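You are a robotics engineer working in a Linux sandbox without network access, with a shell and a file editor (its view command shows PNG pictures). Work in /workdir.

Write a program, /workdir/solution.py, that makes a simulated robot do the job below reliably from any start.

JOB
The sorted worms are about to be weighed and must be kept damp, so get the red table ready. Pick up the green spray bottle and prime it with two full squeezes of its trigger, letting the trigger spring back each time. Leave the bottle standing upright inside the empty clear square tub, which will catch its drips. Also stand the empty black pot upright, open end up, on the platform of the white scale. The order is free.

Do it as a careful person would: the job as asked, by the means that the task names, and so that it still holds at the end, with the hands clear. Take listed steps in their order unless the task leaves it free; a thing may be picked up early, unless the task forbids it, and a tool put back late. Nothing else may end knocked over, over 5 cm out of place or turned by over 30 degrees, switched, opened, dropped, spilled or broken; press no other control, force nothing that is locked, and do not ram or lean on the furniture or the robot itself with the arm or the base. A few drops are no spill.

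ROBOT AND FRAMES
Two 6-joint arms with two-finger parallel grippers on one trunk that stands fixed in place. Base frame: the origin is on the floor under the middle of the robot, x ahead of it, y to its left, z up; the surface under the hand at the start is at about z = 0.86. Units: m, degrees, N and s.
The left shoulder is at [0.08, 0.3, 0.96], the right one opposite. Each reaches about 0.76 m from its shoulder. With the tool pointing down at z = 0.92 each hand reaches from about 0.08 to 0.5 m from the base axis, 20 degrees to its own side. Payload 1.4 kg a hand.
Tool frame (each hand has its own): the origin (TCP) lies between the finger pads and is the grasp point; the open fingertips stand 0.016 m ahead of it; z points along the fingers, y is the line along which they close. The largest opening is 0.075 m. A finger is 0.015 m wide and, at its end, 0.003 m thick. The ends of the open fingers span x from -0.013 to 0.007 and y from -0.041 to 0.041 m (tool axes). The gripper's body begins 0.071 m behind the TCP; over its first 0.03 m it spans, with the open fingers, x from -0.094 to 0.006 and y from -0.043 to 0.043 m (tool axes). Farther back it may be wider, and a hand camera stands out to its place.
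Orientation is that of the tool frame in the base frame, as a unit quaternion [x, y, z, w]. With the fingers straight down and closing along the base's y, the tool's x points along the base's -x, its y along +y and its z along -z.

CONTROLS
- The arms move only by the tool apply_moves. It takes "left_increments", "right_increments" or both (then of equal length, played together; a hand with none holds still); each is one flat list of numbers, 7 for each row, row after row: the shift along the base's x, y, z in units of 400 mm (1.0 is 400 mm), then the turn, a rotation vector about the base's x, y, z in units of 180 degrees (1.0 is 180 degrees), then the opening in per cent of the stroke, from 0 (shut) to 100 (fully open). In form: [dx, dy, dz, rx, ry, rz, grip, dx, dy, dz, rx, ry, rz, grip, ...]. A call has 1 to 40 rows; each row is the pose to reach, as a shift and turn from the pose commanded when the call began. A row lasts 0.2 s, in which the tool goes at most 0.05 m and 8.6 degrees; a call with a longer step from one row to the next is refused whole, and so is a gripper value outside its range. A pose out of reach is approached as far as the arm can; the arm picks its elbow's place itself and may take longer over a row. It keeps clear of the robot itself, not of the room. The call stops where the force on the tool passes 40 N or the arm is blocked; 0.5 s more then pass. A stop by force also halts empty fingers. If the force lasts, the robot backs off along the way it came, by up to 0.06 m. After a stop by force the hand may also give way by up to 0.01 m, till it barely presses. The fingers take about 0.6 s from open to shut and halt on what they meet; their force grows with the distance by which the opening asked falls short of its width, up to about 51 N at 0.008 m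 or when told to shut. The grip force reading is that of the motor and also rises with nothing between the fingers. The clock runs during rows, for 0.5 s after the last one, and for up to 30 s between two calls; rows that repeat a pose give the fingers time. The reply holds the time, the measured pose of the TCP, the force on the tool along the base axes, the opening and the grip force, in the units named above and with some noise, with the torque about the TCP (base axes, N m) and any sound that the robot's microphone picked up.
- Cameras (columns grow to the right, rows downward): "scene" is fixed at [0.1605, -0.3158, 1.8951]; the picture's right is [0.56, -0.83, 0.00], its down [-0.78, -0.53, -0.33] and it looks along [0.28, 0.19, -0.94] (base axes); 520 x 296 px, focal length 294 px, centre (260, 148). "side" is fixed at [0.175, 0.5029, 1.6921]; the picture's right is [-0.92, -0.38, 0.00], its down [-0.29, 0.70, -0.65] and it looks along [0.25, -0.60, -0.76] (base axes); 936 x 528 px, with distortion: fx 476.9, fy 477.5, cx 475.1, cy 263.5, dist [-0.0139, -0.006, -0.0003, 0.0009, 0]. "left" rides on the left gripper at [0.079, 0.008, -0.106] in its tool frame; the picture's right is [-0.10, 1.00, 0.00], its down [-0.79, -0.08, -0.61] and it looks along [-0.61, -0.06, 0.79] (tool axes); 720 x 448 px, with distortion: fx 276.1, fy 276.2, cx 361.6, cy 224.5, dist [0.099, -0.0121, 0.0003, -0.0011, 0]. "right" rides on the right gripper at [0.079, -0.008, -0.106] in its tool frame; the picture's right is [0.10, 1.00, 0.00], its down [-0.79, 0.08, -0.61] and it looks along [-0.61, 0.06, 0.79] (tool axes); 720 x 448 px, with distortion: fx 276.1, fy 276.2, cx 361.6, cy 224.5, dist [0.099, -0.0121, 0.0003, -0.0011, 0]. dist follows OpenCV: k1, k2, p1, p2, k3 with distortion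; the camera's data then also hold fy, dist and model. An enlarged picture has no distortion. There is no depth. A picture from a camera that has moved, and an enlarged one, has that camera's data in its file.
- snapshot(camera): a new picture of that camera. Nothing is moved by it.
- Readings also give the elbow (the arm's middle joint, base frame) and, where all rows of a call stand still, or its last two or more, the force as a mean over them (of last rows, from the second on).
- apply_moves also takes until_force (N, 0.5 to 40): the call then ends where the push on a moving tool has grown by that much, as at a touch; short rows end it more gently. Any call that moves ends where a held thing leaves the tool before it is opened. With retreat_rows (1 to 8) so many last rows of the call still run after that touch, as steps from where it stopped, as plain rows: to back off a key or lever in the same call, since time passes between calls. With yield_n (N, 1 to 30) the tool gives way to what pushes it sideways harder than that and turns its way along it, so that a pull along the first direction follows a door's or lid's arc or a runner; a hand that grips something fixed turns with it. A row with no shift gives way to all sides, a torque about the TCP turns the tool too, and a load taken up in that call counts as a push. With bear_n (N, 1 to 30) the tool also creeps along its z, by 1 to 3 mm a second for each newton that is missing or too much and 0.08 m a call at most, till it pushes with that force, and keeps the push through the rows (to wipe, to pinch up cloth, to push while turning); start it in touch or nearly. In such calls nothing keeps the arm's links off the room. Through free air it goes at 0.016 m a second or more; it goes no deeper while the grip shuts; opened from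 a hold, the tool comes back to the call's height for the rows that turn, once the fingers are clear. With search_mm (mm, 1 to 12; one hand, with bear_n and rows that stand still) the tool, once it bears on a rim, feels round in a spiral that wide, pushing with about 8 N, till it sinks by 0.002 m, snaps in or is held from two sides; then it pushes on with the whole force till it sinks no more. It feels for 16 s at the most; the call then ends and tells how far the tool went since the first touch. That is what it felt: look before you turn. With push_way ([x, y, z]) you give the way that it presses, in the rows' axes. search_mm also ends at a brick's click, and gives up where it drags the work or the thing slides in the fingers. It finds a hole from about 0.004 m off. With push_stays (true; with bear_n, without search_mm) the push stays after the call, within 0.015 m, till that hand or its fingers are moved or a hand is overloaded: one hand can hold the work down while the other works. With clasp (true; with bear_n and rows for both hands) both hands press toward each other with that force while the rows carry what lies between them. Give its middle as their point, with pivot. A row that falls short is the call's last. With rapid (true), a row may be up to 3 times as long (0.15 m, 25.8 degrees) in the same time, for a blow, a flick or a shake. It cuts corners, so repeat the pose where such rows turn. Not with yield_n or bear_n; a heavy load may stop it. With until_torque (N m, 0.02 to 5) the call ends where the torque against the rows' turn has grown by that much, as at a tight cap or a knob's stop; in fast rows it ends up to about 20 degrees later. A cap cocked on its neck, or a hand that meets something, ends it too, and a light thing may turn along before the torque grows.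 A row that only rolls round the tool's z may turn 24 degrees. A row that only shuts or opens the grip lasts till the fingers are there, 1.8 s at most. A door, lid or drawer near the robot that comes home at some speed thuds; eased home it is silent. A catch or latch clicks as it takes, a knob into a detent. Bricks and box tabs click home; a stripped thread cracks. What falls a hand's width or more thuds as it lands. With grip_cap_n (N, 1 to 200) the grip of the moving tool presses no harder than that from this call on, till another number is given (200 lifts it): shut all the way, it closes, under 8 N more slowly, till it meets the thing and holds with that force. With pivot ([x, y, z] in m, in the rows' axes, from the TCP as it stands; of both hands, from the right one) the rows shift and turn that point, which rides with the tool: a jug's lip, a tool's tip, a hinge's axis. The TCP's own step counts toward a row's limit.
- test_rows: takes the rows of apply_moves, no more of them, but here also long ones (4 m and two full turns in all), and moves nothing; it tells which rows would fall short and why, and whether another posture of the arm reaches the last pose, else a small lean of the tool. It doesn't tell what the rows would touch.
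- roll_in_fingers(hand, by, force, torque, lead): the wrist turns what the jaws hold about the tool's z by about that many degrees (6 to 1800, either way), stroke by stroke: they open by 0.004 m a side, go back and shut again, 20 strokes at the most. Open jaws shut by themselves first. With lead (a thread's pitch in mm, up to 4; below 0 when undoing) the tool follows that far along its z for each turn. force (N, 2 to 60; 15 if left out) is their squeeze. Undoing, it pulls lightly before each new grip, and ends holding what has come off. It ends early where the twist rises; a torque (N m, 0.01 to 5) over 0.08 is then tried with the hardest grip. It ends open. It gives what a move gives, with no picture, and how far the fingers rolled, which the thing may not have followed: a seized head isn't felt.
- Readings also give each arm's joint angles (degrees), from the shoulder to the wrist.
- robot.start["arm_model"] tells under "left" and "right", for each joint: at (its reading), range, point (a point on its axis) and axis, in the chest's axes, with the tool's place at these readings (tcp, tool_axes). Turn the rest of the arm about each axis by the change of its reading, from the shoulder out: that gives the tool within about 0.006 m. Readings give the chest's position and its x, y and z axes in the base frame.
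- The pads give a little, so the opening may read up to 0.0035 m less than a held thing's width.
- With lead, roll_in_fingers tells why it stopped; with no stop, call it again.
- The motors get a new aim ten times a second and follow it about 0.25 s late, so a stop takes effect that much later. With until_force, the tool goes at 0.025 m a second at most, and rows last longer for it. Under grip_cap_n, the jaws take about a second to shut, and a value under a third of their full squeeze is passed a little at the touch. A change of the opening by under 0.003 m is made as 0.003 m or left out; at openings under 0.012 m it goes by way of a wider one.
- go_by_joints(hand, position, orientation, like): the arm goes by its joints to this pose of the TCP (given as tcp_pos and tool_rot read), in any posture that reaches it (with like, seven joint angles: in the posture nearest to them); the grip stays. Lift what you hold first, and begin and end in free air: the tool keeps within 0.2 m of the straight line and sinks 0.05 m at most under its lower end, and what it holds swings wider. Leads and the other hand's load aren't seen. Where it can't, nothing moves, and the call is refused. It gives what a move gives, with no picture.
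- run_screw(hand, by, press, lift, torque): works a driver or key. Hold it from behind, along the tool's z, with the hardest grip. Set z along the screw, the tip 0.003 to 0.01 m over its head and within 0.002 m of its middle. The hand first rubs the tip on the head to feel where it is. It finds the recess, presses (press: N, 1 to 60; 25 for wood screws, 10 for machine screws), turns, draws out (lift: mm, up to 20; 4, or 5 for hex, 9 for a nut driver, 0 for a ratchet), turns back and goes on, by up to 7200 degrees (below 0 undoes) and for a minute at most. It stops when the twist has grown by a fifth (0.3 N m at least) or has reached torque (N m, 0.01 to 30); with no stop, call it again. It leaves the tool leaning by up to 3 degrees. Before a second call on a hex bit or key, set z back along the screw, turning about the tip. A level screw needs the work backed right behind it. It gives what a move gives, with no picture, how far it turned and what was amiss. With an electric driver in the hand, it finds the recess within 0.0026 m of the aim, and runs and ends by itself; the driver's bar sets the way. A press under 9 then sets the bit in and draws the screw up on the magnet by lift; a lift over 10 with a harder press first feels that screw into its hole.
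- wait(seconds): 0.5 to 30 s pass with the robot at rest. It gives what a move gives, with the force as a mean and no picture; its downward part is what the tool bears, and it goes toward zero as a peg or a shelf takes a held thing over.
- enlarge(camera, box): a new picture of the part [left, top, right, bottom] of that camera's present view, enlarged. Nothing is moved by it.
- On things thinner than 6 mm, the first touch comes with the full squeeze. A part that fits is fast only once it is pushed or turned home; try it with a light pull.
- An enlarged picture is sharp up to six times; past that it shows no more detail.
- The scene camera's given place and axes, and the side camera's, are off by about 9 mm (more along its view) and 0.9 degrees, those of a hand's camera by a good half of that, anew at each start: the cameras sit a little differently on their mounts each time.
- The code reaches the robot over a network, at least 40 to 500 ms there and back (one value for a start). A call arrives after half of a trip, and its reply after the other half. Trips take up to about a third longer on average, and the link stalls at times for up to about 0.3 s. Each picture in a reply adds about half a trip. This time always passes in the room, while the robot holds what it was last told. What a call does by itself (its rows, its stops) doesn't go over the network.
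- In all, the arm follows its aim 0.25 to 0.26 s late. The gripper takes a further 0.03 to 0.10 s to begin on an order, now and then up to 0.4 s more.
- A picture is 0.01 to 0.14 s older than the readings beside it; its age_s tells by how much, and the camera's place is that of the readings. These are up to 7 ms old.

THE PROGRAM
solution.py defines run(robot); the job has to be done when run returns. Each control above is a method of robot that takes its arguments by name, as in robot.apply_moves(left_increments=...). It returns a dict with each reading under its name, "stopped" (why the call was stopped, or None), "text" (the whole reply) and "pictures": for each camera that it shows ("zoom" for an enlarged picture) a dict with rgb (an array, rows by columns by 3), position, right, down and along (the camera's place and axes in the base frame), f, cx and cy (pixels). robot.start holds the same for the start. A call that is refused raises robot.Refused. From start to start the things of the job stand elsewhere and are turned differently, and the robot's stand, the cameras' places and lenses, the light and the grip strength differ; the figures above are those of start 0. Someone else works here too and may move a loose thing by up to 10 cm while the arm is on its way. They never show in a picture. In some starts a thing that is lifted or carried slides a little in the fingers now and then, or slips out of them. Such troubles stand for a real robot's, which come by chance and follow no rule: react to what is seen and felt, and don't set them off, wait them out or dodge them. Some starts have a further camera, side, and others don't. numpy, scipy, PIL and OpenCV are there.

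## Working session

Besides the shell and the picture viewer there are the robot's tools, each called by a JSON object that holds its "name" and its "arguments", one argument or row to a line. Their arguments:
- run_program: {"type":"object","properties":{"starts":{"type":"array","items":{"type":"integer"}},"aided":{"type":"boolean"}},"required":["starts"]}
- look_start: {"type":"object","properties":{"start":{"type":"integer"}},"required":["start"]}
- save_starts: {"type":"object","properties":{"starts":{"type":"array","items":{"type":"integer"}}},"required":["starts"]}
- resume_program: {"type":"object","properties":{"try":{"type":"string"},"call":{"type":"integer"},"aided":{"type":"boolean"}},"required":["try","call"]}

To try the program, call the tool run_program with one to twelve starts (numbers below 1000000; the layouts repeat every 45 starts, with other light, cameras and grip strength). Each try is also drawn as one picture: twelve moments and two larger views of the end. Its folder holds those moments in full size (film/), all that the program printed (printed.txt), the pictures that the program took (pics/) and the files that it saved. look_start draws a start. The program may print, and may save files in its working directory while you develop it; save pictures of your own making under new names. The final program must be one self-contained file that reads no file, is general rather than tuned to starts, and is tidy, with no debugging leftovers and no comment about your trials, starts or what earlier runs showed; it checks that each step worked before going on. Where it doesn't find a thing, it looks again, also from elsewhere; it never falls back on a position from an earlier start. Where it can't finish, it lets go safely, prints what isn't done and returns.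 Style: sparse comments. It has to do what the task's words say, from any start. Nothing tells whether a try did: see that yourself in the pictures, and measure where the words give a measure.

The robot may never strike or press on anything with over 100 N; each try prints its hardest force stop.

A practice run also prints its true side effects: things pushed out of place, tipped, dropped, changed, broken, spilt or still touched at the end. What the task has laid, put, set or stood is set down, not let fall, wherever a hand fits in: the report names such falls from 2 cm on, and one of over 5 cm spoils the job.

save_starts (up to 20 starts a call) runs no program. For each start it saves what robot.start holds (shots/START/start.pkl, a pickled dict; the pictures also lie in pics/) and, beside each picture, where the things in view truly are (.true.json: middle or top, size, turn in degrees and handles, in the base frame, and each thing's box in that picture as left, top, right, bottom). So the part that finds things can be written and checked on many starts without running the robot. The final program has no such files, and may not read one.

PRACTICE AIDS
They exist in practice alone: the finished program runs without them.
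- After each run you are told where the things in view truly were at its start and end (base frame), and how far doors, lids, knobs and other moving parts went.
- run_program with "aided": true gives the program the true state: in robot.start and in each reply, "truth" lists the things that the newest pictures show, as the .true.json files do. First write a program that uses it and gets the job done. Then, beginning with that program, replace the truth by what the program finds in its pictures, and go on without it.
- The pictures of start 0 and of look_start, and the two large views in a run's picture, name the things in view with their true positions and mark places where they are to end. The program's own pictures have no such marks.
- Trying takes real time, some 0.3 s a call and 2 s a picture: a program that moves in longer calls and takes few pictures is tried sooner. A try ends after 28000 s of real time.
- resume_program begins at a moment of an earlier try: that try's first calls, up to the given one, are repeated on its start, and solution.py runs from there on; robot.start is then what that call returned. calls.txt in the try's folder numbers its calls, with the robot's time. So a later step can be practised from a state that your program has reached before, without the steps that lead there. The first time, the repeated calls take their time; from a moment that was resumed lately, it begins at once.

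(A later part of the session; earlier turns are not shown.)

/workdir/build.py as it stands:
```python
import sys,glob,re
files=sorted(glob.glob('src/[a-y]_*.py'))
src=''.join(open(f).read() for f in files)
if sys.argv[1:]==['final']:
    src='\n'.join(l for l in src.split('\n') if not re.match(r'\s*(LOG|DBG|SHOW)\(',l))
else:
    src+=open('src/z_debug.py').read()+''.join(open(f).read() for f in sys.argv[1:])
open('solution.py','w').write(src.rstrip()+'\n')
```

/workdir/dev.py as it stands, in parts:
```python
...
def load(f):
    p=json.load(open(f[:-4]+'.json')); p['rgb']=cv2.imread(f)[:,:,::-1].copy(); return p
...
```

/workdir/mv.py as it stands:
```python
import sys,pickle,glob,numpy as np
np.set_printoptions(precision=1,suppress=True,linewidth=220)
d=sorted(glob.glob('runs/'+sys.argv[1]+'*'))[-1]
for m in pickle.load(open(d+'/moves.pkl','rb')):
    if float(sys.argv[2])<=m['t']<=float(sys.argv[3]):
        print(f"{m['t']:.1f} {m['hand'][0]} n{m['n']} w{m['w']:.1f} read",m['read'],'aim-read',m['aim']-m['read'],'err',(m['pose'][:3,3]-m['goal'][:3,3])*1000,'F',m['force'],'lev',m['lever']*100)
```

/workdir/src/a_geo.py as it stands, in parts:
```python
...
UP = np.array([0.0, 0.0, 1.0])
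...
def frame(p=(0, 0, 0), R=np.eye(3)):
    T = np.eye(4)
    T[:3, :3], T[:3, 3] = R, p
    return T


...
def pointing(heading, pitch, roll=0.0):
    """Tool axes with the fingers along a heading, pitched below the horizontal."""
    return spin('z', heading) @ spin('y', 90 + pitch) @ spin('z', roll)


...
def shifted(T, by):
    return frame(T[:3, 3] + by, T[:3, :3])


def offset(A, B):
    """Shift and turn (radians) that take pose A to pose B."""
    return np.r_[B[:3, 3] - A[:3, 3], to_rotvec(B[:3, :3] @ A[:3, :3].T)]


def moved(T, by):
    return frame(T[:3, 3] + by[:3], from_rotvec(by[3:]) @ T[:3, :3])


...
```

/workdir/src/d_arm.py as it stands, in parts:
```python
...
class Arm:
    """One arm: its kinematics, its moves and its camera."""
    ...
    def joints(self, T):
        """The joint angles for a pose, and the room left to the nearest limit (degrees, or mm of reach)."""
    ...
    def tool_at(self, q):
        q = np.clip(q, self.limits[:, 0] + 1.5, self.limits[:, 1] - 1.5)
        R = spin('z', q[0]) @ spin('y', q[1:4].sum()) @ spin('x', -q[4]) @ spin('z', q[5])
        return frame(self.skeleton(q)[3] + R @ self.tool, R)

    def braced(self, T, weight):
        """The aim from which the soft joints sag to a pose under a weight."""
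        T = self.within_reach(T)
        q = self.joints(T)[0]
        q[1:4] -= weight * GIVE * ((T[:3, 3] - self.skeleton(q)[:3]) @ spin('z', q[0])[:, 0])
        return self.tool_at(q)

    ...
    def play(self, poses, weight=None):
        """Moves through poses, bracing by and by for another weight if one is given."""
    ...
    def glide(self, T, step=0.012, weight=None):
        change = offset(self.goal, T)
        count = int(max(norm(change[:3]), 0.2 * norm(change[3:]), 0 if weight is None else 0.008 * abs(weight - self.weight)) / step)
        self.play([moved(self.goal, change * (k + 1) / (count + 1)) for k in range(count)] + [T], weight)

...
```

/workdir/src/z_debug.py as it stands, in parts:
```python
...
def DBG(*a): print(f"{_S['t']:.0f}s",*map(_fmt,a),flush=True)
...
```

{"name": "run_program", "arguments": {
  "starts": [25],
  "aided": true
}}

```text
start 25: the program ran to its end; ended at 96 s after 80 calls; force stops 0; side effects: weigh tub was pushed out of place; mister is still touched; picture: runs/017_start25/film.png
truly, at the start (base frame, m): water mister middle [0.684, -0.154, 0.972], turned -162.0 degrees; water mister trigger middle [0.713, -0.145, 1.04], turned to -0.0 degrees (shut 0.0, open 20.0); weigh tub top [0.498, -0.21, 0.864], turned 95.0 degrees; black pot middle [0.51, 0.307, 0.936], turned 91.0 degrees; scale platform top [0.663, 0.053, 0.889], turned 1.0 degrees; clear weighing tub middle [0.498, -0.21, 0.899], turned 95.0 degrees; scale power key middle [0.584, -0.041, 0.882], slid to -0.0 (shut 0.0, open 0.002); scale middle [0.663, 0.03, 0.875], turned 1.0 degrees
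truly, at the end (base frame, m): water mister middle [0.548, -0.167, 1.009], turned -161.0 degrees; water mister trigger middle [0.591, -0.154, 1.068], turned to -0.0 degrees (shut 0.0, open 20.0); weigh tub top [0.117, -0.551, 0.004], turned -43.0 degrees; black pot middle [0.51, 0.307, 0.936], turned 91.0 degrees; scale platform top [0.663, 0.053, 0.889], turned 1.0 degrees; scale power key middle [0.584, -0.041, 0.882], slid to -0.0 (shut 0.0, open 0.002); tare key middle [0.746, -0.037, 0.882], slid to -0.0 (shut 0.0, open 0.002); scale middle [0.663, 0.03, 0.875], turned 1.0 degrees
truly, parts that move: water mister trigger turns from 0 (shut) to 20 (open) degrees: -0 at the start, -0 to -0 on the way, -0 at the end; scale power key slides from 0 (shut) to 2 (open) mm: -0 at the start, -0 to -0 on the way, -0 at the end; tare key slides from 0 (shut) to 2 (open) mm: -0 at the start, -0 to -0 on the way, -0 at the end; small lamp turns from -30 (shut) to 30 (open) degrees: 0 at the start, 0 to 0 on the way, 0 at the end
<run_path>.Setback: the right arm was stopped: stopped in row 9 (right hand): the arm was blocked; the commanded pose is now the measured one
```

```bash
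cd /workdir && tail -n +14 runs/017_start25/log.txt | grep -v '^  File\|^    [a-z~^]*[.(~]' | cut -c1-200
```

```text
   #9 track bottle 0.64 (0.675,-0.146,0.835 y18 t4) d[ -3.6  21.1 -25.4]
38s take bottle right z0.205 a0 p25
   #10 track bottle 0.64 (0.678,-0.148,0.841 y18 t3) d[ 2.4 -2.9  5.9]
   #11 track bottle 0.52 (0.680,-0.147,0.847 y19 t4) d[1.9 1.9 5.9]
44s grasp error [3.5 0.7 4.5] [ 0.6  0.9 -0.3]
   #12 track bottle 0.52 (0.678,-0.147,0.847 y18 t4) d[-1.1 -0.7  0.7]
47s grasp error [-1.2 -1.5  0.2] [ 0.1  0.2 -0.8]
49s shut 0.0237
   #13 track bottle 0.53 (0.679,-0.148,0.847 y18 t4) d[1.1 0.1 2.4]
49s load 0.0237 [1.1 0.1 2.4] [-0.1 -0.4  0.3]
51s up1 [ -2.   -0.9 -12.6] [-0.3  1.5 -0.2] aim-read [ 0.1 -0.1 -0.8 -0.1 -0.   0.4] F [-7.7 -0.7 -4.9] read z -0.0005749 ([0.679, -0.155, 0.973], 1)
52s up2 [ -4.5  -1.8 -23.3] [-0.6  3.3 -0.1] aim-read [ 0.1 -0.5 -1.3 -1.1 -0.2  0.4] F [-8.6 -1.4 -5.7] read z 0.0007251 ([0.674, -0.156, 0.973], 3)
54s up3 [ -6.2  -2.3 -33.8] [-0.9  5.3 -0.2] aim-read [ 0.1 -1.4 -0.6 -2.8 -0.1  0.4] F [-9.6 -1.4 -6.3] read z 0.002225 ([0.668, -0.158, 0.974], 5)
55s up4 [ -9.2  -2.3 -44.3] [-1.3  7.1 -0.2] aim-read [ 0.1 -1.3 -2.  -3.5 -0.   0.4] F [ 9.4  1.3 -0.3] read z 0.003725 ([0.662, -0.159, 0.974], 7)
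56s up5 [-14.2  -3.8 -71.6] [-2.  11.3 -0.1] aim-read [ 0.2 -4.4  0.6 -7.2 -0.2  0.4] F [-6.9 -1.  -8.5] read z -0.01157 ([0.66, -0.159, 0.984], 8)
58s up6 [-13.6  -3.  -63.3] [-1.6  8.8 -0.1] aim-read [ 0.1 -4.8  2.5 -6.2 -0.1  0.4] F [ 8.9  0.8 -2.1] read z 0.008725 ([0.65, -0.161, 0.975], 9)
59s up7 [-20.4  -3.4 -70.4] [-1.7  9.3 -0.1] aim-read [-0.  -3.5 -0.4 -5.  -0.1  0.4] F [ 6.8  0.8 -4.9] read z 0.01363 ([0.642, -0.163, 0.979], 10)
60s up8 [-25.3  -4.9 -80. ] [-1.8  9.9 -0. ] aim-read [ 0.1 -3.5 -1.4 -4.7 -0.2  0.4] F [-1.5 -1.1 -8.6] read z 0.01603 ([0.637, -0.164, 0.982], 10)
61s up9 [-30.3  -6.7 -79.6] [-1.6  9.  -0.2] aim-read [ 0.1 -2.5 -2.6 -3.5 -0.1  0.4] F [ 1.6  1.  -6.1] read z 0.02843 ([0.633, -0.165, 0.992], 10)
63s up10 [-36.   -7.1 -83.7] [-1.7  9.3 -0.2] aim-read [ 0.  -2.8 -1.8 -4.3  0.   0.3] F [-2.9  0.1 -7.9] read z 0.03633 ([0.629, -0.165, 1.004], 10)
64s z [-49.  -10.  -95.9] [-1.6  9.  -0.1] aim-read [ 0.1 -2.3 -2.6 -3.8 -0.2  0.4] F [-0.4  0.2 -7.7] read z 0.05413 ([0.618, -0.168, 1.022], 9)
66s z [-40.4  -7.4 -71.7] [-1.5  8.4 -0.1] aim-read [ 0.  -1.5 -1.9 -4.7 -0.   0.4] F [-2.8 -1.2 -5.9] read z 0.04833 ([0.626, -0.166, 1.016], 9)
68s x-0.1 [ -6.1  -2.5 -43. ] [-1.5  6.8  0.1] aim-read [ 0.2 -1.3 -2.4 -2.8 -0.3  0.6] F [ 0.2  0.2 -8.8] read z 0.07703 ([0.539, -0.167, 0.99], 14)
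  TEXT heard: thud, thud, thud
71s x-0.2 [ -9.1  -3.4 -48.2] [-2.4  8.6  0.2] aim-read [ 0.3 -2.  -1.9 -4.6 -0.6  0.6] F [ 2.4 -0.5 -4.9] read z 0.07183 ([0.463, -0.161, 1.046], 9)
74s x-0.1 [-10.7  -0.6 -45.6] [-1.8  8.3 -0.5] aim-read [-0.3 -1.6 -1.5 -4.9  0.5 -0. ] F [-10.6  -1.6 -12.3] read z 0.07443 ([0.561, -0.156, 1.047], 8)
76s x0 [-42.7  -7.7 -69. ] [-1.5  8.4 -0.5] aim-read [-0.1 -0.7 -2.5 -4.8  0.4  0.1] F [ 3.9  1.2 -1.1] read z 0.05103 ([0.632, -0.162, 1.042], 6)
80s w1 [ -6.8  -2.4 -37.1] [-1.4  6.1 -0.1] aim-read [ 0.1 -1.2 -2.5 -3.8 -0.2  0.5] F [ -9.4  -2.6 -13.4] read z 0.08293 ([0.557, -0.162, 1.027], 10)
81s w2 [ -6.1  -2.1 -35.7] [-1.2  5.8 -0.1] aim-read [ 0.1 -1.7 -2.6 -4.8 -0.2  0.3] F [ -9.1  -2.4 -13.6] read z 0.08433 ([0.569, -0.159, 1.058], 6)
82s w3 [ -4.9  -1.5 -22.7] [-0.8  4.3 -0.2] aim-read [ 0.1 -2.1 -0.8 -6.3 -0.1  0.2] F [ 7.1  0.7 -0.5] read z 0.09733 ([0.573, -0.157, 1.07], 4)
84s w4 [ -2.2  -0.6 -20.3] [-0.5  3.4 -0.3] aim-read [ 0.1 -2.5 -1.3 -6.3 -0.   0.1] F [ 2.9  0.2 -3.4] read z 0.09973 ([0.577, -0.156, 1.073], 3)
84s w5 [ -0.8  -0.2 -18. ] [-0.3  2.8 -0.4] aim-read [ 0.  -2.7 -1.8 -6.7  0.1 -0. ] F [ 2.6  0.4 -4.1] read z 0.102 ([0.579, -0.155, 1.075], 3)
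87s x-0.2 [  0.5   0.3 -10.5] [-0.3  1.5  0.1] aim-read [ 0.1 -2.2 -1.5 -6.  -0.3  0.5] F [5.8 1.1 0.3] read z 0.1095 ([0.482, -0.155, 1.084], 1)
90s x-0.1 [-3.1 -0.5 -5. ] [ 0.2  0.8 -0.4] aim-read [ 0.  -1.4 -2.2 -5.6  0.  -0. ] F [-11.4  -3.5 -14.1] read z 0.115 ([0.579, -0.154, 1.089], 1)
93s x0 [-32.3  -5.4 -37.4] [ 0.   2.5 -0.8] aim-read [-0.1 -4.   1.5 -8.4  0.5 -0.4] F [ 8.8  2.2 -0.7] read z 0.08263 ([0.654, -0.157, 1.096], 4)
  STOPPED stopped in row 9 (right hand): the arm was blocked; the commanded pose is now the measured one
  TEXT stops so far: 1
  TEXT stopped in row 9 (right hand): the arm was blocked; the commanded pose is now the measured one
Traceback (most recent call last):
<run_path>.Setback: the right arm was stopped: stopped in row 9 (right hand): the arm was blocked; the commanded pose is now the measured one
```

```bash
cd /workdir && python3 mv.py 017 86 99; tail -4 runs/017_start25/calls.txt; python3 - <<'EOF'
import pickle,numpy as np
np.set_printoptions(precision=2,suppress=True,linewidth=220)
M=pickle.load(open('/workdir/runs/017_start25/moves.pkl','rb'))
for m in M:
    if m['t']>49:
        d=np.radians(m['aim']-m['read'])[1:4]
        print(f"{m['t']:.0f} n{m['n']} dz {d@m['lever']*1000:.0f} rot {np.degrees(d.sum()):.1f} N",-d*[80,80,10]/m['lever'],m['torque'],m['force'],m['read'][1:4])
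EOF
```

```text
87.2 r n9 w5.0 read [17.  -0.2 70.6 46.6  3.2  2.8] aim-read [ 0.1 -2.2 -1.5 -6.  -0.3  0.5] err [  0.5   0.3 -10.5] F [5.8 1.1 0.3] lev [43.1 43.2 19.4]
90.0 r n9 w5.0 read [13.  22.1 42.9 51.3  6.4  1.6] aim-read [ 0.  -1.4 -2.2 -5.6  0.  -0. ] err [-3.1 -0.5 -5. ] F [-11.4  -3.5 -14.1] lev [52.3 42.3 19.5]
92.6 r n9 w5.0 read [10.7 47.7  6.6 63.7  8.2  0.8] aim-read [-0.1 -4.   1.5 -8.4  0.5 -0.4] err [-32.3  -5.4 -37.4] F [ 8.8  2.2 -0.7] lev [59.  39.5 19. ]
95.8 r n9 w5.0 read [12.5 23.3 45.9 54.5  7.   0.8] aim-read [ 0.5 -2.6 -5.2 -8.8 -0.5  0.7] err [ -9.7  -6.  -48.4] F [-0.3 -0.2 -5.4] lev [51.5 41.  17.5]
77 90.1 s snapshot
78 92.6 s apply_moves
79 92.8 s snapshot
80 95.8 s apply_moves
49 n3 dz 3 rot 0.3 N [ 0.45 -2.27  0.17] [-0.04, -0.08, 0.0] [-1.2  0.2  0.2] [42.58 38.6  34.72]
51 n2 dz -8 rot -1.0 N [0.28 2.63 0.06] [0.08, -0.29, -0.01] [-7.7 -0.7 -4.9] [43.24 36.1  37.9 ]
52 n2 dz -19 rot -2.9 N [1.09 4.18 1.02] [0.07, -0.21, 0.01] [-8.6 -1.4 -5.7] [44.71 31.83 42.56]
54 n2 dz -29 rot -4.9 N [3.16 2.11 2.73] [0.01, -0.15, 0.03] [-9.6 -1.4 -6.3] [47.3  25.35 48.45]
55 n2 dz -39 rot -6.7 N [3.   6.64 3.42] [-0.01, -0.04, 0.04] [ 9.4  1.3 -0.3] [49.98 18.67 54.3 ]
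56 n2 dz -63 rot -11.0 N [10.05 -2.1   7.69] [0.04, -0.02, 0.01] [-6.9 -1.  -8.5] [55.39  9.03 62.79]
58 n2 dz -52 rot -8.4 N [11.01 -9.    6.28] [0.03, -0.11, 0.03] [ 8.9  0.8 -2.1] [54.53  7.46 62.66]
59 n2 dz -55 rot -8.9 N [8.19 1.38 5.14] [0.05, -0.19, 0.05] [ 6.8  0.8 -4.9] [52.23 10.29 62.63]
60 n2 dz -60 rot -9.6 N [8.17 5.   4.9 ] [0.03, -0.13, 0.02] [-1.5 -1.1 -8.6] [51.42 10.73 63.67]
61 n2 dz -54 rot -8.7 N [5.99 9.15 3.64] [0.05, -0.2, 0.0] [ 1.6  1.  -6.1] [48.69 13.47 62.74]
63 n2 dz -54 rot -8.9 N [6.65 6.56 4.44] [0.07, -0.21, 0.04] [-2.9  0.1 -7.9] [48.61 11.36 65.19]
64 n3 dz -52 rot -8.7 N [5.71 9.33 3.85] [0.08, -0.25, 0.03] [-0.4  0.2 -7.7] [45.2  13.29 66.41]
66 n3 dz -42 rot -8.1 N [3.52 6.71 4.79] [0.02, -0.07, 0.03] [-2.8 -1.2 -5.9] [47.28 11.39 65.6 ]
68 n9 dz -38 rot -6.5 N [3.47 8.09 2.76] [0.07, -0.36, 0.11] [ 0.2  0.2 -8.8] [23.86 44.59 54.12]
71 n9 dz -42 rot -8.5 N [6.62 6.33 4.63] [0.02, -0.09, 0.04] [ 2.4 -0.5 -4.9] [ 1.15 72.52 50.74]
74 n9 dz -40 rot -7.9 N [4.24 5.16 4.89] [0.07, -0.19, -0.04] [-10.6  -1.6 -12.3] [24.14 43.71 56.18]
76 n9 dz -39 rot -8.0 N [1.78 9.06 4.84] [0.0, 0.07, -0.06] [ 3.9  1.2 -1.1] [46.56 12.05 65.66]
79 n9 dz -39 rot -6.6 N [3.47 8.74 2.67] [0.09, -0.29, 0.09] [-0.9 -1.4 -6.6] [23.86 44.78 54.03]
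80 n1 dz -41 rot -7.5 N [3.32 8.33 3.7 ] [0.06, -0.25, 0.04] [ -9.4  -2.6 -13.4] [23.43 44.36 54.  ]
81 n1 dz -49 rot -9.0 N [4.46 8.68 4.63] [0.04, -0.14, 0.06] [ -9.1  -2.4 -13.6] [23.48 44.17 53.87]
82 n1 dz -45 rot -9.2 N [5.61 2.85 5.92] [0.05, 0.11, 0.08] [ 7.1  0.7 -0.5] [23.54 42.14 54.23]
84 n1 dz -53 rot -10.1 N [6.55 4.46 5.83] [0.03, 0.04, 0.03] [ 2.9  0.2 -3.4] [23.53 42.32 53.11]
84 n1 dz -60 rot -11.2 N [7.27 5.85 6.16] [-0.01, 0.07, 0.04] [ 2.6  0.4 -4.1] [23.43 42.44 52.41]
87 n9 dz -48 rot -9.7 N [7.13 4.8  5.44] [-0.04, 0.11, 0.07] [5.8 1.1 0.3] [-0.19 70.57 46.56]
90 n9 dz -48 rot -9.2 N [3.66 7.19 5.04] [0.04, -0.07, 0.08] [-11.4  -3.5 -14.1] [22.06 42.86 51.34]
93 n9 dz -59 rot -10.9 N [ 9.44 -5.14  7.71] [-0.05, 0.29, -0.06] [ 8.8  2.2 -0.7] [47.69  6.64 63.7 ]
96 n9 dz -87 rot -16.6 N [ 7.1  17.73  8.76] [0.04, -0.08, 0.05] [-0.3 -0.2 -5.4] [23.31 45.89 54.47]
```

```bash
cd /workdir && cat > x1.py <<'EOF'
def _run(robot):
    import pickle
    st=robot.start
    class R: start=pickle.load(open('/workdir/shots/25/start.pkl','rb'))
    arm=Arm(R,'right'); arm.robot=robot
    M=pickle.load(open('/workdir/runs/017_start25/moves.pkl','rb'))
    m=[m for m in M if 89<m['t']<91][0]
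    arm.aim=arm.tool_at(m['aim']); arm.goal=m['goal']; arm.weight=5.; arm.grip=0
    def go(T,tag,step=0.012,n=0):
        try:
            if n: arm.play([T]*n)
            else: arm.glide(T,step)
            s=''
        except Setback as e: s='BLOCKED'
        aim=arm.braced(T,arm.weight); o=offset(arm.pose,aim)
        DBG(tag,s,f'|d| {norm(o[:3])*1000:.0f} rot {np.degrees(norm(o[3:])):.1f}',o[:3]*1000,arm.joints(aim)[0]-arm.joints(arm.pose)[0],arm.joints(arm.pose)[0][2],arm.force)
        if s:
            arm.play([T]*3)
    for pitch,xs in ((25,(0.56,)),(12,(0.56,0.6,0.64,0.66)),(0,(0.66,0.69,0.71,0.73)),(-10,(0.73,0.74,0.66,0.74,0.66))):
        for x in xs:
            T=frame((x,-0.15,1.16),pointing(18,pitch))
            go(T,f'p{pitch} x{x} move')
            for k in range(2): go(T,'   still',n=1+2*k)
EOF
python3 build.py x1.py; sed -n 74,78p runs/017_start25/calls.txt
```

```text
74 87.2 s apply_moves
75 87.4 s snapshot
76 90.0 s apply_moves
77 90.1 s snapshot
78 92.6 s apply_moves
```

{"name": "resume_program", "arguments": {
  "try": "017_start25",
  "call": 77
}}

```text
start 25: the program ran to its end; ended at 140 s after 42 calls; force stops 0; side effects: weigh tub was pushed out of place; mister is still touched; picture: runs/018_start25/film.png
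truly, at the start (base frame, m): water mister middle [0.684, -0.154, 0.972], turned -162.0 degrees; water mister trigger middle [0.713, -0.145, 1.04], turned to -0.0 degrees (shut 0.0, open 20.0); weigh tub top [0.498, -0.21, 0.864], turned 95.0 degrees; black pot middle [0.51, 0.307, 0.936], turned 91.0 degrees; scale platform top [0.663, 0.053, 0.889], turned 1.0 degrees; clear weighing tub middle [0.498, -0.21, 0.899], turned 95.0 degrees; scale power key middle [0.584, -0.041, 0.882], slid to -0.0 (shut 0.0, open 0.002); scale middle [0.663, 0.03, 0.875], turned 1.0 degrees
truly, at the end (base frame, m): water mister middle [0.699, -0.139, 1.073], turned -162.0 degrees; water mister trigger middle [0.69, -0.139, 1.147], turned to -0.0 degrees (shut 0.0, open 20.0); weigh tub top [0.117, -0.551, 0.004], turned -43.0 degrees; black pot middle [0.51, 0.307, 0.936], turned 91.0 degrees; scale platform top [0.663, 0.053, 0.889], turned 1.0 degrees; scale power key middle [0.584, -0.041, 0.882], slid to -0.0 (shut 0.0, open 0.002); tare key middle [0.746, -0.037, 0.882], slid to -0.0 (shut 0.0, open 0.002); scale middle [0.663, 0.03, 0.875], turned 1.0 degrees; small lamp middle [0.788, -0.352, 1.449], turned to 0.0 degrees (shut -30.0, open 30.0); big lamp cord middle [0.964, -0.261, 1.347]; small lamp knob middle [0.754, -0.334, 1.532], turned to 90.0 degrees (shut 0.0, open 90.0)
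truly, parts that move: water mister trigger turns from 0 (shut) to 20 (open) degrees: -0 at the start, -0 to -0 on the way, -0 at the end; scale power key slides from 0 (shut) to 2 (open) mm: -0 at the start, -0 to -0 on the way, -0 at the end; tare key slides from 0 (shut) to 2 (open) mm: -0 at the start, -0 to -0 on the way, -0 at the end; small lamp turns from -30 (shut) to 30 (open) degrees: 0 at the start, 0 to 0 on the way, 0 at the end; small lamp knob turns from 0 (shut) to 90 (open) degrees: 90 at the start, 90 to 90 on the way, 90 at the end
140s    still  |d| 95 rot 15.2 [-15.5  -1.2  93.7] [ 0.4 -3.6 -1.6 -9.9 -0.8 -0.5] 75.44 [ 6.7  1.3 -4.4]
```

```bash
cd /workdir && grep -v 'TEXT\|^  File\|^    [a-z~^]*[.(~]' $(ls -d runs/018*)/log.txt | cut -c1-170
```

```text
92s p25 x0.56 move  |d| 57 rot 10.3 [ 5.7  1.9 56.5] [ 0.2 -2.4 -1.6 -6.3 -0.3 -0.3] 55.83 [ 2.3  0.5 -5.5]
92s    still  |d| 57 rot 10.3 [ 5.9  1.4 56.5] [ 0.1 -2.4 -1.7 -6.3 -0.5 -0.3] 55.85 [ 5.4  1.4 -0.7]
94s    still  |d| 57 rot 10.3 [ 5.9  1.4 56.5] [ 0.1 -2.4 -1.7 -6.3 -0.5 -0.3] 55.85 [ 4.7  1.2 -1.5]
95s p12 x0.56 move  |d| 68 rot 12.2 [ 0.2  0.1 68.3] [ 0.1 -3.  -1.1 -8.1 -0.2 -0.3] 76.91 [8.2 2.6 0. ]
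96s    still  |d| 69 rot 12.2 [ 0.2  0.3 68.7] [ 0.1 -3.  -1.2 -8.1 -0.3 -0.2] 77.03 [ 5.1  1.4 -2.5]
97s    still  |d| 69 rot 12.2 [ 0.2  0.3 68.7] [ 0.1 -3.  -1.2 -8.1 -0.3 -0.2] 77.03 [ 5.4  2.  -2. ]
99s p12 x0.6 move  |d| 66 rot 11.4 [ 4.9  0.1 66.1] [-0.2 -1.5 -2.8 -7.   0.3 -0.4] 68.29 [ -9.6  -2.7 -10.5]
100s    still  |d| 66 rot 11.4 [ 4.8  0.2 65.6] [-0.1 -1.6 -2.6 -7.2  0.3 -0.4] 68.14 [-5.9 -0.4 -8.1]
101s    still  |d| 66 rot 11.4 [ 4.7  0.2 65.6] [-0.1 -1.6 -2.6 -7.2  0.2 -0.4] 68.11 [-6.1 -0.8 -8.3]
102s p12 x0.64 move  |d| 66 rot 11.3 [ 5.2 -0.3 65.7] [-0.1 -1.3 -2.9 -7.1  0.2 -0.7] 55.63 [ -8.9  -1.7 -10.1]
103s    still  |d| 66 rot 11.3 [ 5.2 -0.2 65.5] [-0.1 -1.3 -2.9 -7.1  0.2 -0.7] 55.57 [-6.4 -1.5 -9.4]
104s    still  |d| 66 rot 11.3 [ 5.2 -0.2 65.4] [-0.1 -1.3 -2.8 -7.1  0.2 -0.7] 55.54 [-6.6 -1.3 -8.5]
106s p12 x0.66 move  |d| 67 rot 11.6 [ 5.3  1.6 66.9] [ 0.1 -1.  -3.3 -7.1  0.2 -0.8] 48.14 [-11.4  -1.4 -10.8]
106s    still  |d| 67 rot 11.4 [ 5.4  1.7 66.7] [ 0.1 -0.9 -3.6 -6.8  0.2 -0.8] 48.45 [-7.9 -0.7 -9.1]
108s    still  |d| 67 rot 11.4 [ 5.3  1.5 66.6] [ 0.1 -0.9 -3.5 -6.8  0.1 -0.7] 48.33 [-7.1 -1.7 -9.3]
109s p0 x0.66 move  |d| 85 rot 13.8 [-7.6 -1.8 84.7] [-0.  -3.2 -1.4 -9.1  0.1 -0.2] 65.35 [ 8.7  1.8 -1.5]
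110s    still  |d| 85 rot 13.8 [-7.7 -1.8 85. ] [-0.  -3.3 -1.5 -9.1  0.1 -0.2] 65.38 [ 6.8  0.8 -2.7]
111s    still  |d| 85 rot 13.8 [-7.6 -1.7 85.1] [-0.  -3.2 -1.5 -9.1  0.1 -0.2] 65.45 [ 6.3  2.4 -2.9]
112s p0 x0.69 move  |d| 76 rot 12.6 [-2.  -1.  75.7] [-0.2 -1.4 -3.1 -8.   0.5 -0.2] 56.2 [-9.7 -2.3 -9.1]
113s    still  |d| 76 rot 12.6 [-1.9 -0.9 75.5] [-0.2 -1.3 -3.1 -8.1  0.5 -0.2] 56.2 [-5.8 -0.8 -8. ]
114s    still  |d| 76 rot 12.6 [-2.  -0.9 75.5] [-0.2 -1.4 -3.1 -8.1  0.5 -0.2] 56.16 [-6.9 -1.9 -7.3]
116s p0 x0.71 move  |d| 81 rot 12.6 [-3.6 -1.5 81. ] [-0.  -1.5 -4.  -7.1 -0.  -0.2] 48.36 [-11.3  -1.8  -9.1]
116s    still  |d| 81 rot 12.6 [-3.6 -1.4 80.7] [-0.  -1.5 -3.9 -7.2 -0.  -0.2] 48.29 [-8.2 -0.6 -8.4]
118s    still  |d| 81 rot 12.6 [-3.6 -1.3 80.6] [-0.  -1.5 -3.9 -7.2 -0.  -0.2] 48.27 [-7.9 -0.6 -7.8]
119s p0 x0.73 move  |d| 78 rot 12.6 [-4.  -0.8 77.9] [ 0.  -1.3 -3.6 -7.7 -0.1 -0.1] 37.11 [-16.7  -3.3 -11.1]
120s    still  |d| 78 rot 12.6 [-4.1 -0.7 77.8] [-0.  -1.3 -3.5 -7.7  0.1 -0.1] 37.06 [-9.4 -1.2 -9.6]
121s    still  |d| 78 rot 12.6 [-4.2 -0.7 77.7] [ 0.  -1.4 -3.4 -7.8 -0.1 -0.1] 36.93 [-9.7 -1.  -8.9]
122s p-10 x0.73 move  |d| 91 rot 14.5 [-14.1  -3.1  89.7] [-0.  -2.8 -1.8 -9.9 -0.  -0.1] 49.54 [ 5.1  0.4 -2.5]
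123s    still  |d| 91 rot 14.5 [-14.1  -3.   89.9] [ 0.  -2.8 -1.8 -9.9 -0.1 -0. ] 49.57 [ 4.   0.5 -4. ]
124s    still  |d| 91 rot 14.5 [-14.1  -3.   90. ] [ 0.  -2.8 -1.8 -9.8 -0.1 -0. ] 49.59 [ 4.1  0.  -3.9]
125s p-10 x0.74 move  |d| 83 rot 13.7 [-11.4  -3.   82.1] [-0.1 -1.9 -2.3 -9.6 -0.1  0. ] 45.11 [-12.1  -1.2  -6.4]
126s    still  |d| 82 rot 13.7 [-11.3  -2.7  81.7] [-0.  -1.8 -2.3 -9.6 -0.1  0. ] 45.09 [-8.8 -1.4 -6.1]
127s    still  |d| 82 rot 13.7 [-11.4  -2.6  81.7] [-0.  -1.9 -2.2 -9.6 -0.1  0. ] 45.05 [-8.6 -0.6 -6.4]
129s p-10 x0.66 move  |d| 94 rot 15.0 [-13.7  -2.4  93.4] [ 0.2 -3.3 -2.2 -9.4 -0.5 -0.3] 76.07 [ 8.   1.3 -3.3]
130s    still  |d| 94 rot 14.9 [-13.7  -2.5  93.4] [ 0.2 -3.3 -2.3 -9.3 -0.5 -0.3] 76.13 [ 7.   0.8 -4. ]
131s    still  |d| 94 rot 14.9 [-13.6  -2.5  93.4] [ 0.2 -3.3 -2.3 -9.2 -0.5 -0.3] 76.16 [ 7.3  0.8 -5.5]
133s p-10 x0.74 move  |d| 84 rot 13.2 [-10.6  -3.4  83.2] [-0.2 -1.6 -3.6 -8.1  0.5 -0.1] 46.4 [-10.2  -1.2  -7.5]
134s    still  |d| 84 rot 13.2 [-10.6  -3.3  83. ] [-0.2 -1.5 -3.6 -8.1  0.6 -0.1] 46.37 [-8.2 -1.7 -7.3]
136s    still  |d| 84 rot 13.2 [-10.6  -3.2  83. ] [-0.2 -1.5 -3.6 -8.1  0.6 -0.1] 46.38 [-7.9 -1.  -6.2]
138s p-10 x0.66 move  |d| 95 rot 15.2 [-15.6  -1.1  93.4] [  0.5  -3.6  -1.5 -10.   -0.8  -0.5] 75.36 [ 8.9  1.6 -4. ]
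138s    still  |d| 95 rot 15.2 [-15.6  -1.1  93.7] [ 0.5 -3.7 -1.6 -9.9 -0.8 -0.5] 75.42 [ 6.3  1.9 -3.6]
140s    still  |d| 95 rot 15.2 [-15.5  -1.2  93.7] [ 0.4 -3.6 -1.6 -9.9 -0.8 -0.5] 75.44 [ 6.7  1.3 -4.4]
```

```bash
cd /workdir && cat > x1.py <<'EOF'
def _run(robot):
    import pickle
    class R: start=pickle.load(open('/workdir/shots/25/start.pkl','rb'))
    arm=Arm(R,'right'); arm.robot=robot
    M=pickle.load(open('/workdir/runs/017_start25/moves.pkl','rb'))
    m=[m for m in M if 92<m['t']<93][0]
    arm.aim=arm.tool_at(m['aim']); arm.goal=m['goal']; arm.weight=5.; arm.grip=0
    far=m['goal']; near=shifted(far,[-.1,0,0])
    def go(T,tag,step=0.012,n=0):
        change=offset(arm.goal,T); count=int(norm(change[:3])/step)
        try:
            arm.play([moved(arm.goal,change*(k+1)/(count+1)) for k in range(count)]+[T]*(1+n)); s=''
        except Setback as e: s=str(e)[26:50]
        aim=arm.braced(T,arm.weight); o=offset(arm.pose,aim)
        DBG(tag,count+1+n,s,f'|d| {norm(o[:3])*1000:.0f} rot {np.degrees(norm(o[3:])):.1f}',o[:3]*1000,arm.joints(aim)[0]-arm.joints(arm.pose)[0],arm.joints(arm.pose)[0][2],arm.force)
        if s: arm.play([T]*3)
    for step,n in ((.012,5),(.012,0),(.012,0),(.012,1),(.012,2),(.006,0),(.03,0),(.03,4)):
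        go(near,'near',step,n); go(far,'far',step,n)
EOF
python3 build.py x1.py
```

```text
(no output)
```

{"name": "resume_program", "arguments": {
  "try": "017_start25",
  "call": 79
}}

```text
start 25: the program ran to its end; ended at 137 s after 17 calls; force stops 0; side effects: mister tipped; weigh tub was pushed out of place; picture: runs/019_start25/film.png
truly, at the start (base frame, m): water mister middle [0.684, -0.154, 0.972], turned -162.0 degrees; water mister trigger middle [0.713, -0.145, 1.04], turned to -0.0 degrees (shut 0.0, open 20.0); weigh tub top [0.498, -0.21, 0.864], turned 95.0 degrees; black pot middle [0.51, 0.307, 0.936], turned 91.0 degrees; scale platform top [0.663, 0.053, 0.889], turned 1.0 degrees; clear weighing tub middle [0.498, -0.21, 0.899], turned 95.0 degrees; scale power key middle [0.584, -0.041, 0.882], slid to -0.0 (shut 0.0, open 0.002); scale middle [0.663, 0.03, 0.875], turned 1.0 degrees
truly, at the end (base frame, m): water mister middle [0.817, -0.103, 0.882], turned 145.0 degrees; water mister trigger middle [0.881, -0.066, 0.876], turned to -0.0 degrees (shut 0.0, open 20.0); weigh tub top [0.117, -0.551, 0.004], turned -43.0 degrees; black pot middle [0.51, 0.307, 0.936], turned 91.0 degrees; scale platform top [0.663, 0.054, 0.889], turned 1.0 degrees; small lamp middle [0.788, -0.352, 1.449], turned to 0.0 degrees (shut -30.0, open 30.0); big lamp cord middle [0.964, -0.261, 1.347]; scale power key middle [0.584, -0.041, 0.882], slid to -0.0 (shut 0.0, open 0.002); small lamp knob middle [0.754, -0.334, 1.532], turned to 90.0 degrees (shut 0.0, open 90.0); tare key middle [0.746, -0.037, 0.882], slid to -0.0 (shut 0.0, open 0.002); scale middle [0.663, 0.03, 0.875], turned 1.0 degrees
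truly, parts that move: water mister trigger turns from 0 (shut) to 20 (open) degrees: -0 at the start, -0 to -0 on the way, -0 at the end; scale power key slides from 0 (shut) to 2 (open) mm: -0 at the start, -0 to -0 on the way, -0 at the end; tare key slides from 0 (shut) to 2 (open) mm: -0 at the start, -0 to -0 on the way, -0 at the end; small lamp turns from -30 (shut) to 30 (open) degrees: 0 at the start, 0 to 0 on the way, 0 at the end; small lamp knob turns from 0 (shut) to 90 (open) degrees: 90 at the start, 90 to 90 on the way, 90 at the end
137s far 8  |d| 2 rot 0.2 [-0.8  1.2  1.3] [ 0.2  0.1 -0.5  0.3 -0.2 -0.2] 9.714 [5.4 1.6 2.6]
```

```bash
cd /workdir && grep -v 'TEXT\|STOPPED\|^  File\|^    [a-z~^]*[.(~]' $(ls -d runs/019*)/log.txt | cut -c1-170
```

```text
96s near 14  |d| 54 rot 9.2 [ 4.8  4.4 54.1] [ 0.4 -1.3 -3.5 -4.5 -0.4  0.5] 43 [ -9.8  -2.5 -14.3]
99s far 14  stopped in row 9 (right |d| 9 rot 0.9 [ 2.  -1.  -8.3] [-0.2 -1.2  3.9 -1.9  0.3 -0.6] 5.299 [3.9 0.8 2.1]
103s near 9  |d| 2 rot 1.1 [-1.5  1.  -1.7] [ 0.2  0.4 -0.9  1.4 -0.3  0.6] 40.42 [2.7 0.4 0.7]
106s far 9  |d| 4 rot 1.2 [ 3.6 -0.   1.8] [-0.1 -0.5  1.6 -2.2  0.3 -0.4] 7.585 [ 0.4  0.6 -0.2]
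108s near 9  |d| 3 rot 0.9 [-1.9  1.2 -1.7] [ 0.2  0.1 -0.4  1.  -0.3  0.5] 39.89 [ 3.5 -0.2  1.5]
110s far 9  |d| 12 rot 0.6 [  5.4   1.3 -10.3] [-0.  -0.3  3.  -2.2  0.2 -0.3] 6.248 [2.  0.2 2.1]
113s near 10  |d| 6 rot 1.4 [ 2.   1.2 -5.2] [ 0.1  1.3 -1.7  1.7 -0.2  0.6] 41.21 [-10.9  -2.6  -9.2]
116s far 10  |d| 3 rot 0.5 [ 0.8  0.2 -3.3] [-0.   0.   0.5 -0.2  0.3 -0.3] 8.744 [1.8 1.1 2.9]
119s near 11  |d| 13 rot 1.2 [-3.1  0.6 12.9] [ 0.2 -0.3 -1.8  0.8 -0.2  0.3] 41.28 [-5.1 -1.2 -5.9]
122s far 11  |d| 9 rot 0.7 [ 4.8  0.4 -7.9] [-0.1  1.  -0.1 -0.4  0.3 -0.5] 9.32 [0.9 1.3 2.7]
126s near 17  |d| 17 rot 2.3 [-2.7  1.4 16.9] [ 0.3 -0.7 -1.1 -0.5 -0.3  0.5] 40.6 [-0.2 -0.3 -2. ]
130s far 17  |d| 7 rot 0.5 [ 3.3  1.  -6. ] [ 0.1 -0.3  2.2 -1.6 -0.  -0.5] 7.055 [2.  0.4 2.8]
131s near 4  |d| 4 rot 0.9 [ 0.2 -0.7 -3.5] [-0.   0.3 -0.2  0.7 -0.2  0.3] 39.74 [ 1.1 -0.7  1.1]
132s far 4  |d| 14 rot 2.3 [-0.6 -0.5 14.3] [-0.  -0.6 -0.6 -1.1  0.1 -0.4] 9.771 [8.2 2.3 4. ]
135s near 8  |d| 3 rot 0.8 [0.5 2.7 0.4] [ 0.4  1.1 -2.3  1.8 -0.7  0.4] 41.82 [-9.5 -2.4 -9.3]
137s far 8  |d| 2 rot 0.2 [-0.8  1.2  1.3] [ 0.2  0.1 -0.5  0.3 -0.2 -0.2] 9.714 [5.4 1.6 2.6]
```

```bash
cd /workdir && grep 'TEXT\|STOPPED' runs/019*/log.txt | cut -c1-250; python3 - <<'EOF'
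import pickle,glob
for r in ('017','018','019'):
    M=pickle.load(open(glob.glob(f'/workdir/runs/{r}*/moves.pkl')[0],'rb'))
    print(r,[(round(m['t']),m['opening']) for m in M if m['t']>48][::1 if r!='018' else 6][:32])
EOF
```

```text
  STOPPED stopped in row 9 (right hand): the held thing left the tool; the commanded pose is now the measured one
  TEXT heard: thud
  TEXT stopped in row 9 (right hand): the held thing left the tool; the commanded pose is now the measured one
017 [(49, 0.0237), (51, 0.0237), (52, 0.0237), (54, 0.0237), (55, 0.0237), (56, 0.0237), (58, 0.0237), (59, 0.0237), (60, 0.0237), (61, 0.0237), (63, 0.0237), (64, 0.0237), (66, 0.0237), (68, 0.0237), (71, 0.0237), (74, 0.0237), (76, 0.0237), (79, 0.0237), (80, 0.0237), (81, 0.0237), (82, 0.0237), (84, 0.0237), (84, 0.0237), (87, 0.0237), (90, 0.0237), (93, 0.0237), (96, 0.0237)]
018 [(92, 0.0237), (99, 0.0237), (106, 0.0237), (112, 0.0237), (119, 0.0237), (125, 0.0237), (133, 0.0237)]
019 [(96, 0.0237), (99, 0.0), (101, 0.0), (103, 0.0), (106, 0.0), (108, 0.0), (110, 0.0), (113, 0.0), (116, 0.0), (119, 0.0), (122, 0.0), (126, 0.0), (130, 0.0), (131, 0.0), (132, 0.0), (135, 0.0), (137, 0.0)]
```

View /workdir/runs/019_start25/film.png

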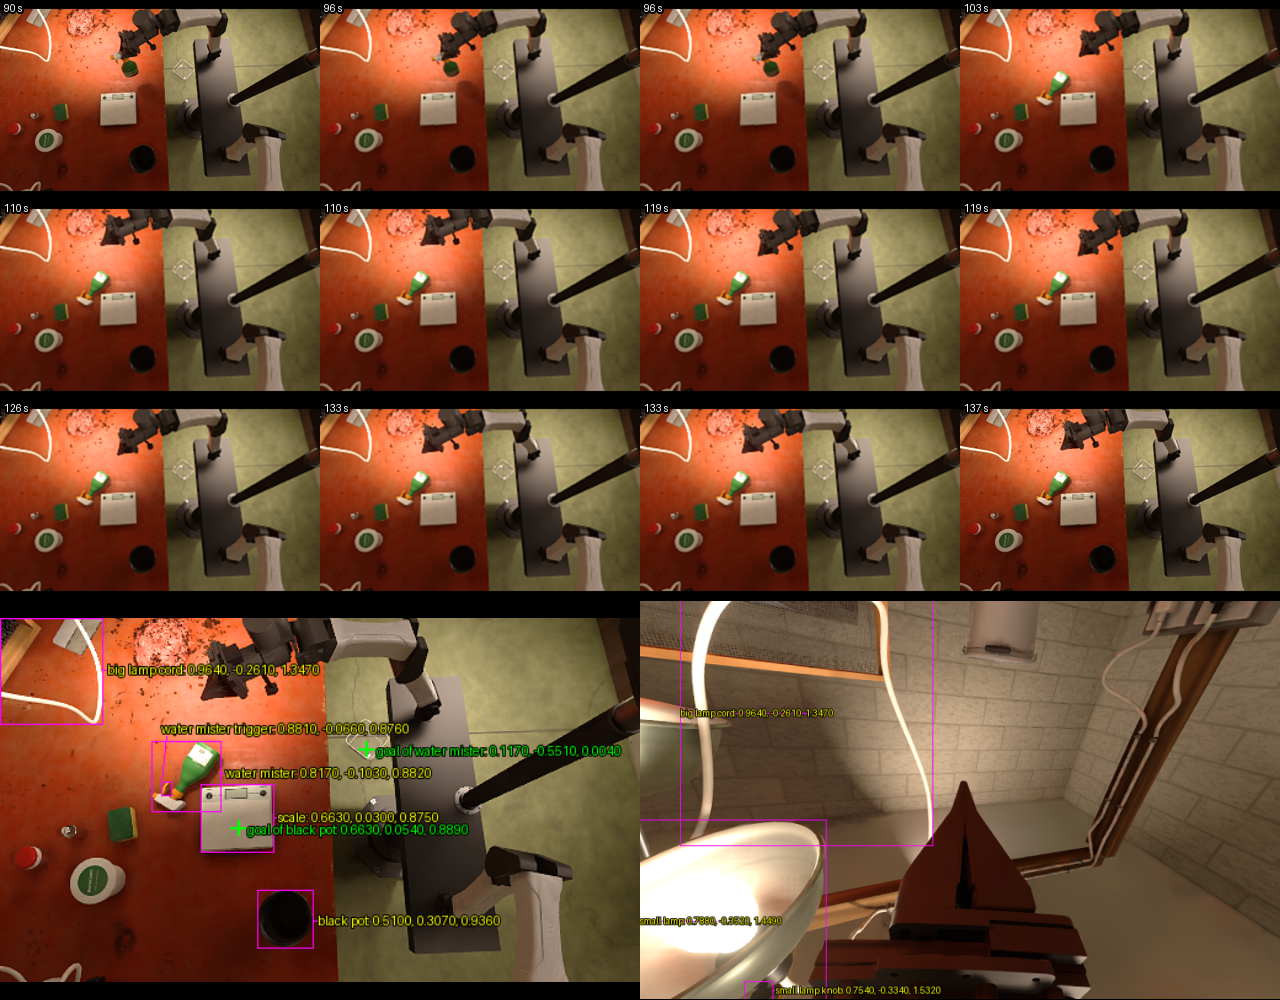

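```bash
cd /workdir && cat runs/019*/calls.txt | sed -n 78,83p; sed -n 26,30p runs/016*/calls.txt; cat > x1.py <<'EOF'
def _run(robot):
    import pickle
    class R: start=pickle.load(open('/workdir/shots/12/start.pkl','rb'))
    arm=Arm(R,'right'); arm.robot=robot
    M=pickle.load(open('/workdir/runs/016_start12/moves.pkl','rb'))
    m=[m for m in M if 46<m['t']<47][0]
    arm.aim=arm.tool_at(m['aim']); arm.goal=start=m['goal']; arm.weight=0.; arm.grip=0
    def go(T,w,n,tag):
        change=offset(arm.goal,T)
        try:
            arm.play([moved(arm.goal,change*(k+1)/n) for k in range(n)],w); s=''
        except Setback as e: s=str(e)[26:80]
        aim=arm.braced(T,arm.weight); o=offset(arm.pose,aim)
        DBG(tag,n,w,s,f'|d| {norm(o[:3])*1000:.0f} rot {np.degrees(norm(o[3:])):.1f}','from start',offset(start,arm.pose)[:3]*1000,np.degrees(offset(start,arm.pose)[3:]),arm.joints(aim)[0]-arm.joints(arm.pose)[0],arm.joints(arm.pose)[0][2])
        if s: arm.weight=0.
    for n in (12,6,24,3):
        go(shifted(start,.015*UP),6.,n,'up'); go(arm.goal,arm.weight,3,'still')
        go(start,0.,12,'down')
    for w in np.arange(2,7.1,.5): go(shifted(start,.015*UP),w,1 if w>2 else 5,'steps')
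    go(start,0.,12,'down')
EOF
python3 build.py x1.py
```

```text
78 92.6 s apply_moves
79 92.8 s snapshot
80 96.4 s apply_moves
81 99.4 s apply_moves
82 100.6 s apply_moves
83 103.1 s apply_moves
26 44.6 s snapshot
27 46.6 s apply_moves
28 46.7 s snapshot
29 48.2 s apply_moves
30 49.0 s apply_moves
```

{"name": "resume_program", "arguments": {
  "try": "016_start12",
  "call": 28
}}

```text
start 12: the program ran to its end; ended at 89 s after 24 calls; force stops 0; side effects: mister is still touched; picture: runs/020_start12/film.png
truly, at the start (base frame, m): water mister middle [0.74, -0.225, 0.972], turned 173.0 degrees; water mister trigger middle [0.771, -0.229, 1.04], turned to -0.0 degrees (shut 0.0, open 20.0); weigh tub top [0.455, -0.407, 0.864], turned -31.0 degrees; black pot middle [0.448, 0.197, 0.936], turned -10.0 degrees; scale platform top [0.671, 0.046, 0.889], turned 67.0 degrees; clear weighing tub middle [0.455, -0.407, 0.899], turned -31.0 degrees; scale power key middle [0.724, -0.065, 0.882], slid to -0.0 (shut 0.0, open 0.002); scale middle [0.693, 0.036, 0.875], turned 67.0 degrees
truly, at the end (base frame, m): water mister middle [0.743, -0.224, 0.972], turned 173.0 degrees; water mister trigger middle [0.773, -0.228, 1.04], turned to -0.0 degrees (shut 0.0, open 20.0); weigh tub top [0.455, -0.407, 0.864], turned -31.0 degrees; black pot middle [0.448, 0.197, 0.936], turned -10.0 degrees; scale platform top [0.671, 0.046, 0.889], turned 67.0 degrees; scale power key middle [0.724, -0.065, 0.882], slid to -0.0 (shut 0.0, open 0.002); big lamp cord middle [0.914, -0.311, 1.347]; scale middle [0.693, 0.036, 0.875], turned 67.0 degrees; sponge middle [0.95, -0.01, 0.876]; tare key middle [0.787, 0.084, 0.882], slid to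 -0.0 (shut 0.0, open 0.002); clear weighing tub middle [0.455, -0.407, 0.899], turned -31.0 degrees; small lamp middle [0.738, -0.402, 1.449], turned to 0.0 degrees (shut -30.0, open 30.0)
truly, parts that move: water mister trigger turns from 0 (shut) to 20 (open) degrees: -0 at the start, -0 to -0 on the way, -0 at the end; scale power key slides from 0 (shut) to 2 (open) mm: -0 at the start, -0 to -0 on the way, -0 at the end; tare key slides from 0 (shut) to 2 (open) mm: -0 at the start, -0 to -0 on the way, -0 at the end; small lamp turns from -30 (shut) to 30 (open) degrees: 0 at the start, 0 to 0 on the way, 0 at the end; small lamp knob turns from 0 (shut) to 90 (open) degrees: 90 at the start, 90 to 90 on the way, 90 at the end; big lamp turns from -30 (shut) to 30 (open) degrees: -0 at the start, -0 to -0 on the way, -0 at the end
89s down 12 0  |d| 25 rot 3.2 from start [-0.3 -1.3 25.4] [ 0.5 -3.2 -0.2] [0.1 1.3 0.6 1.3 0.2 0. ] 44.59
```

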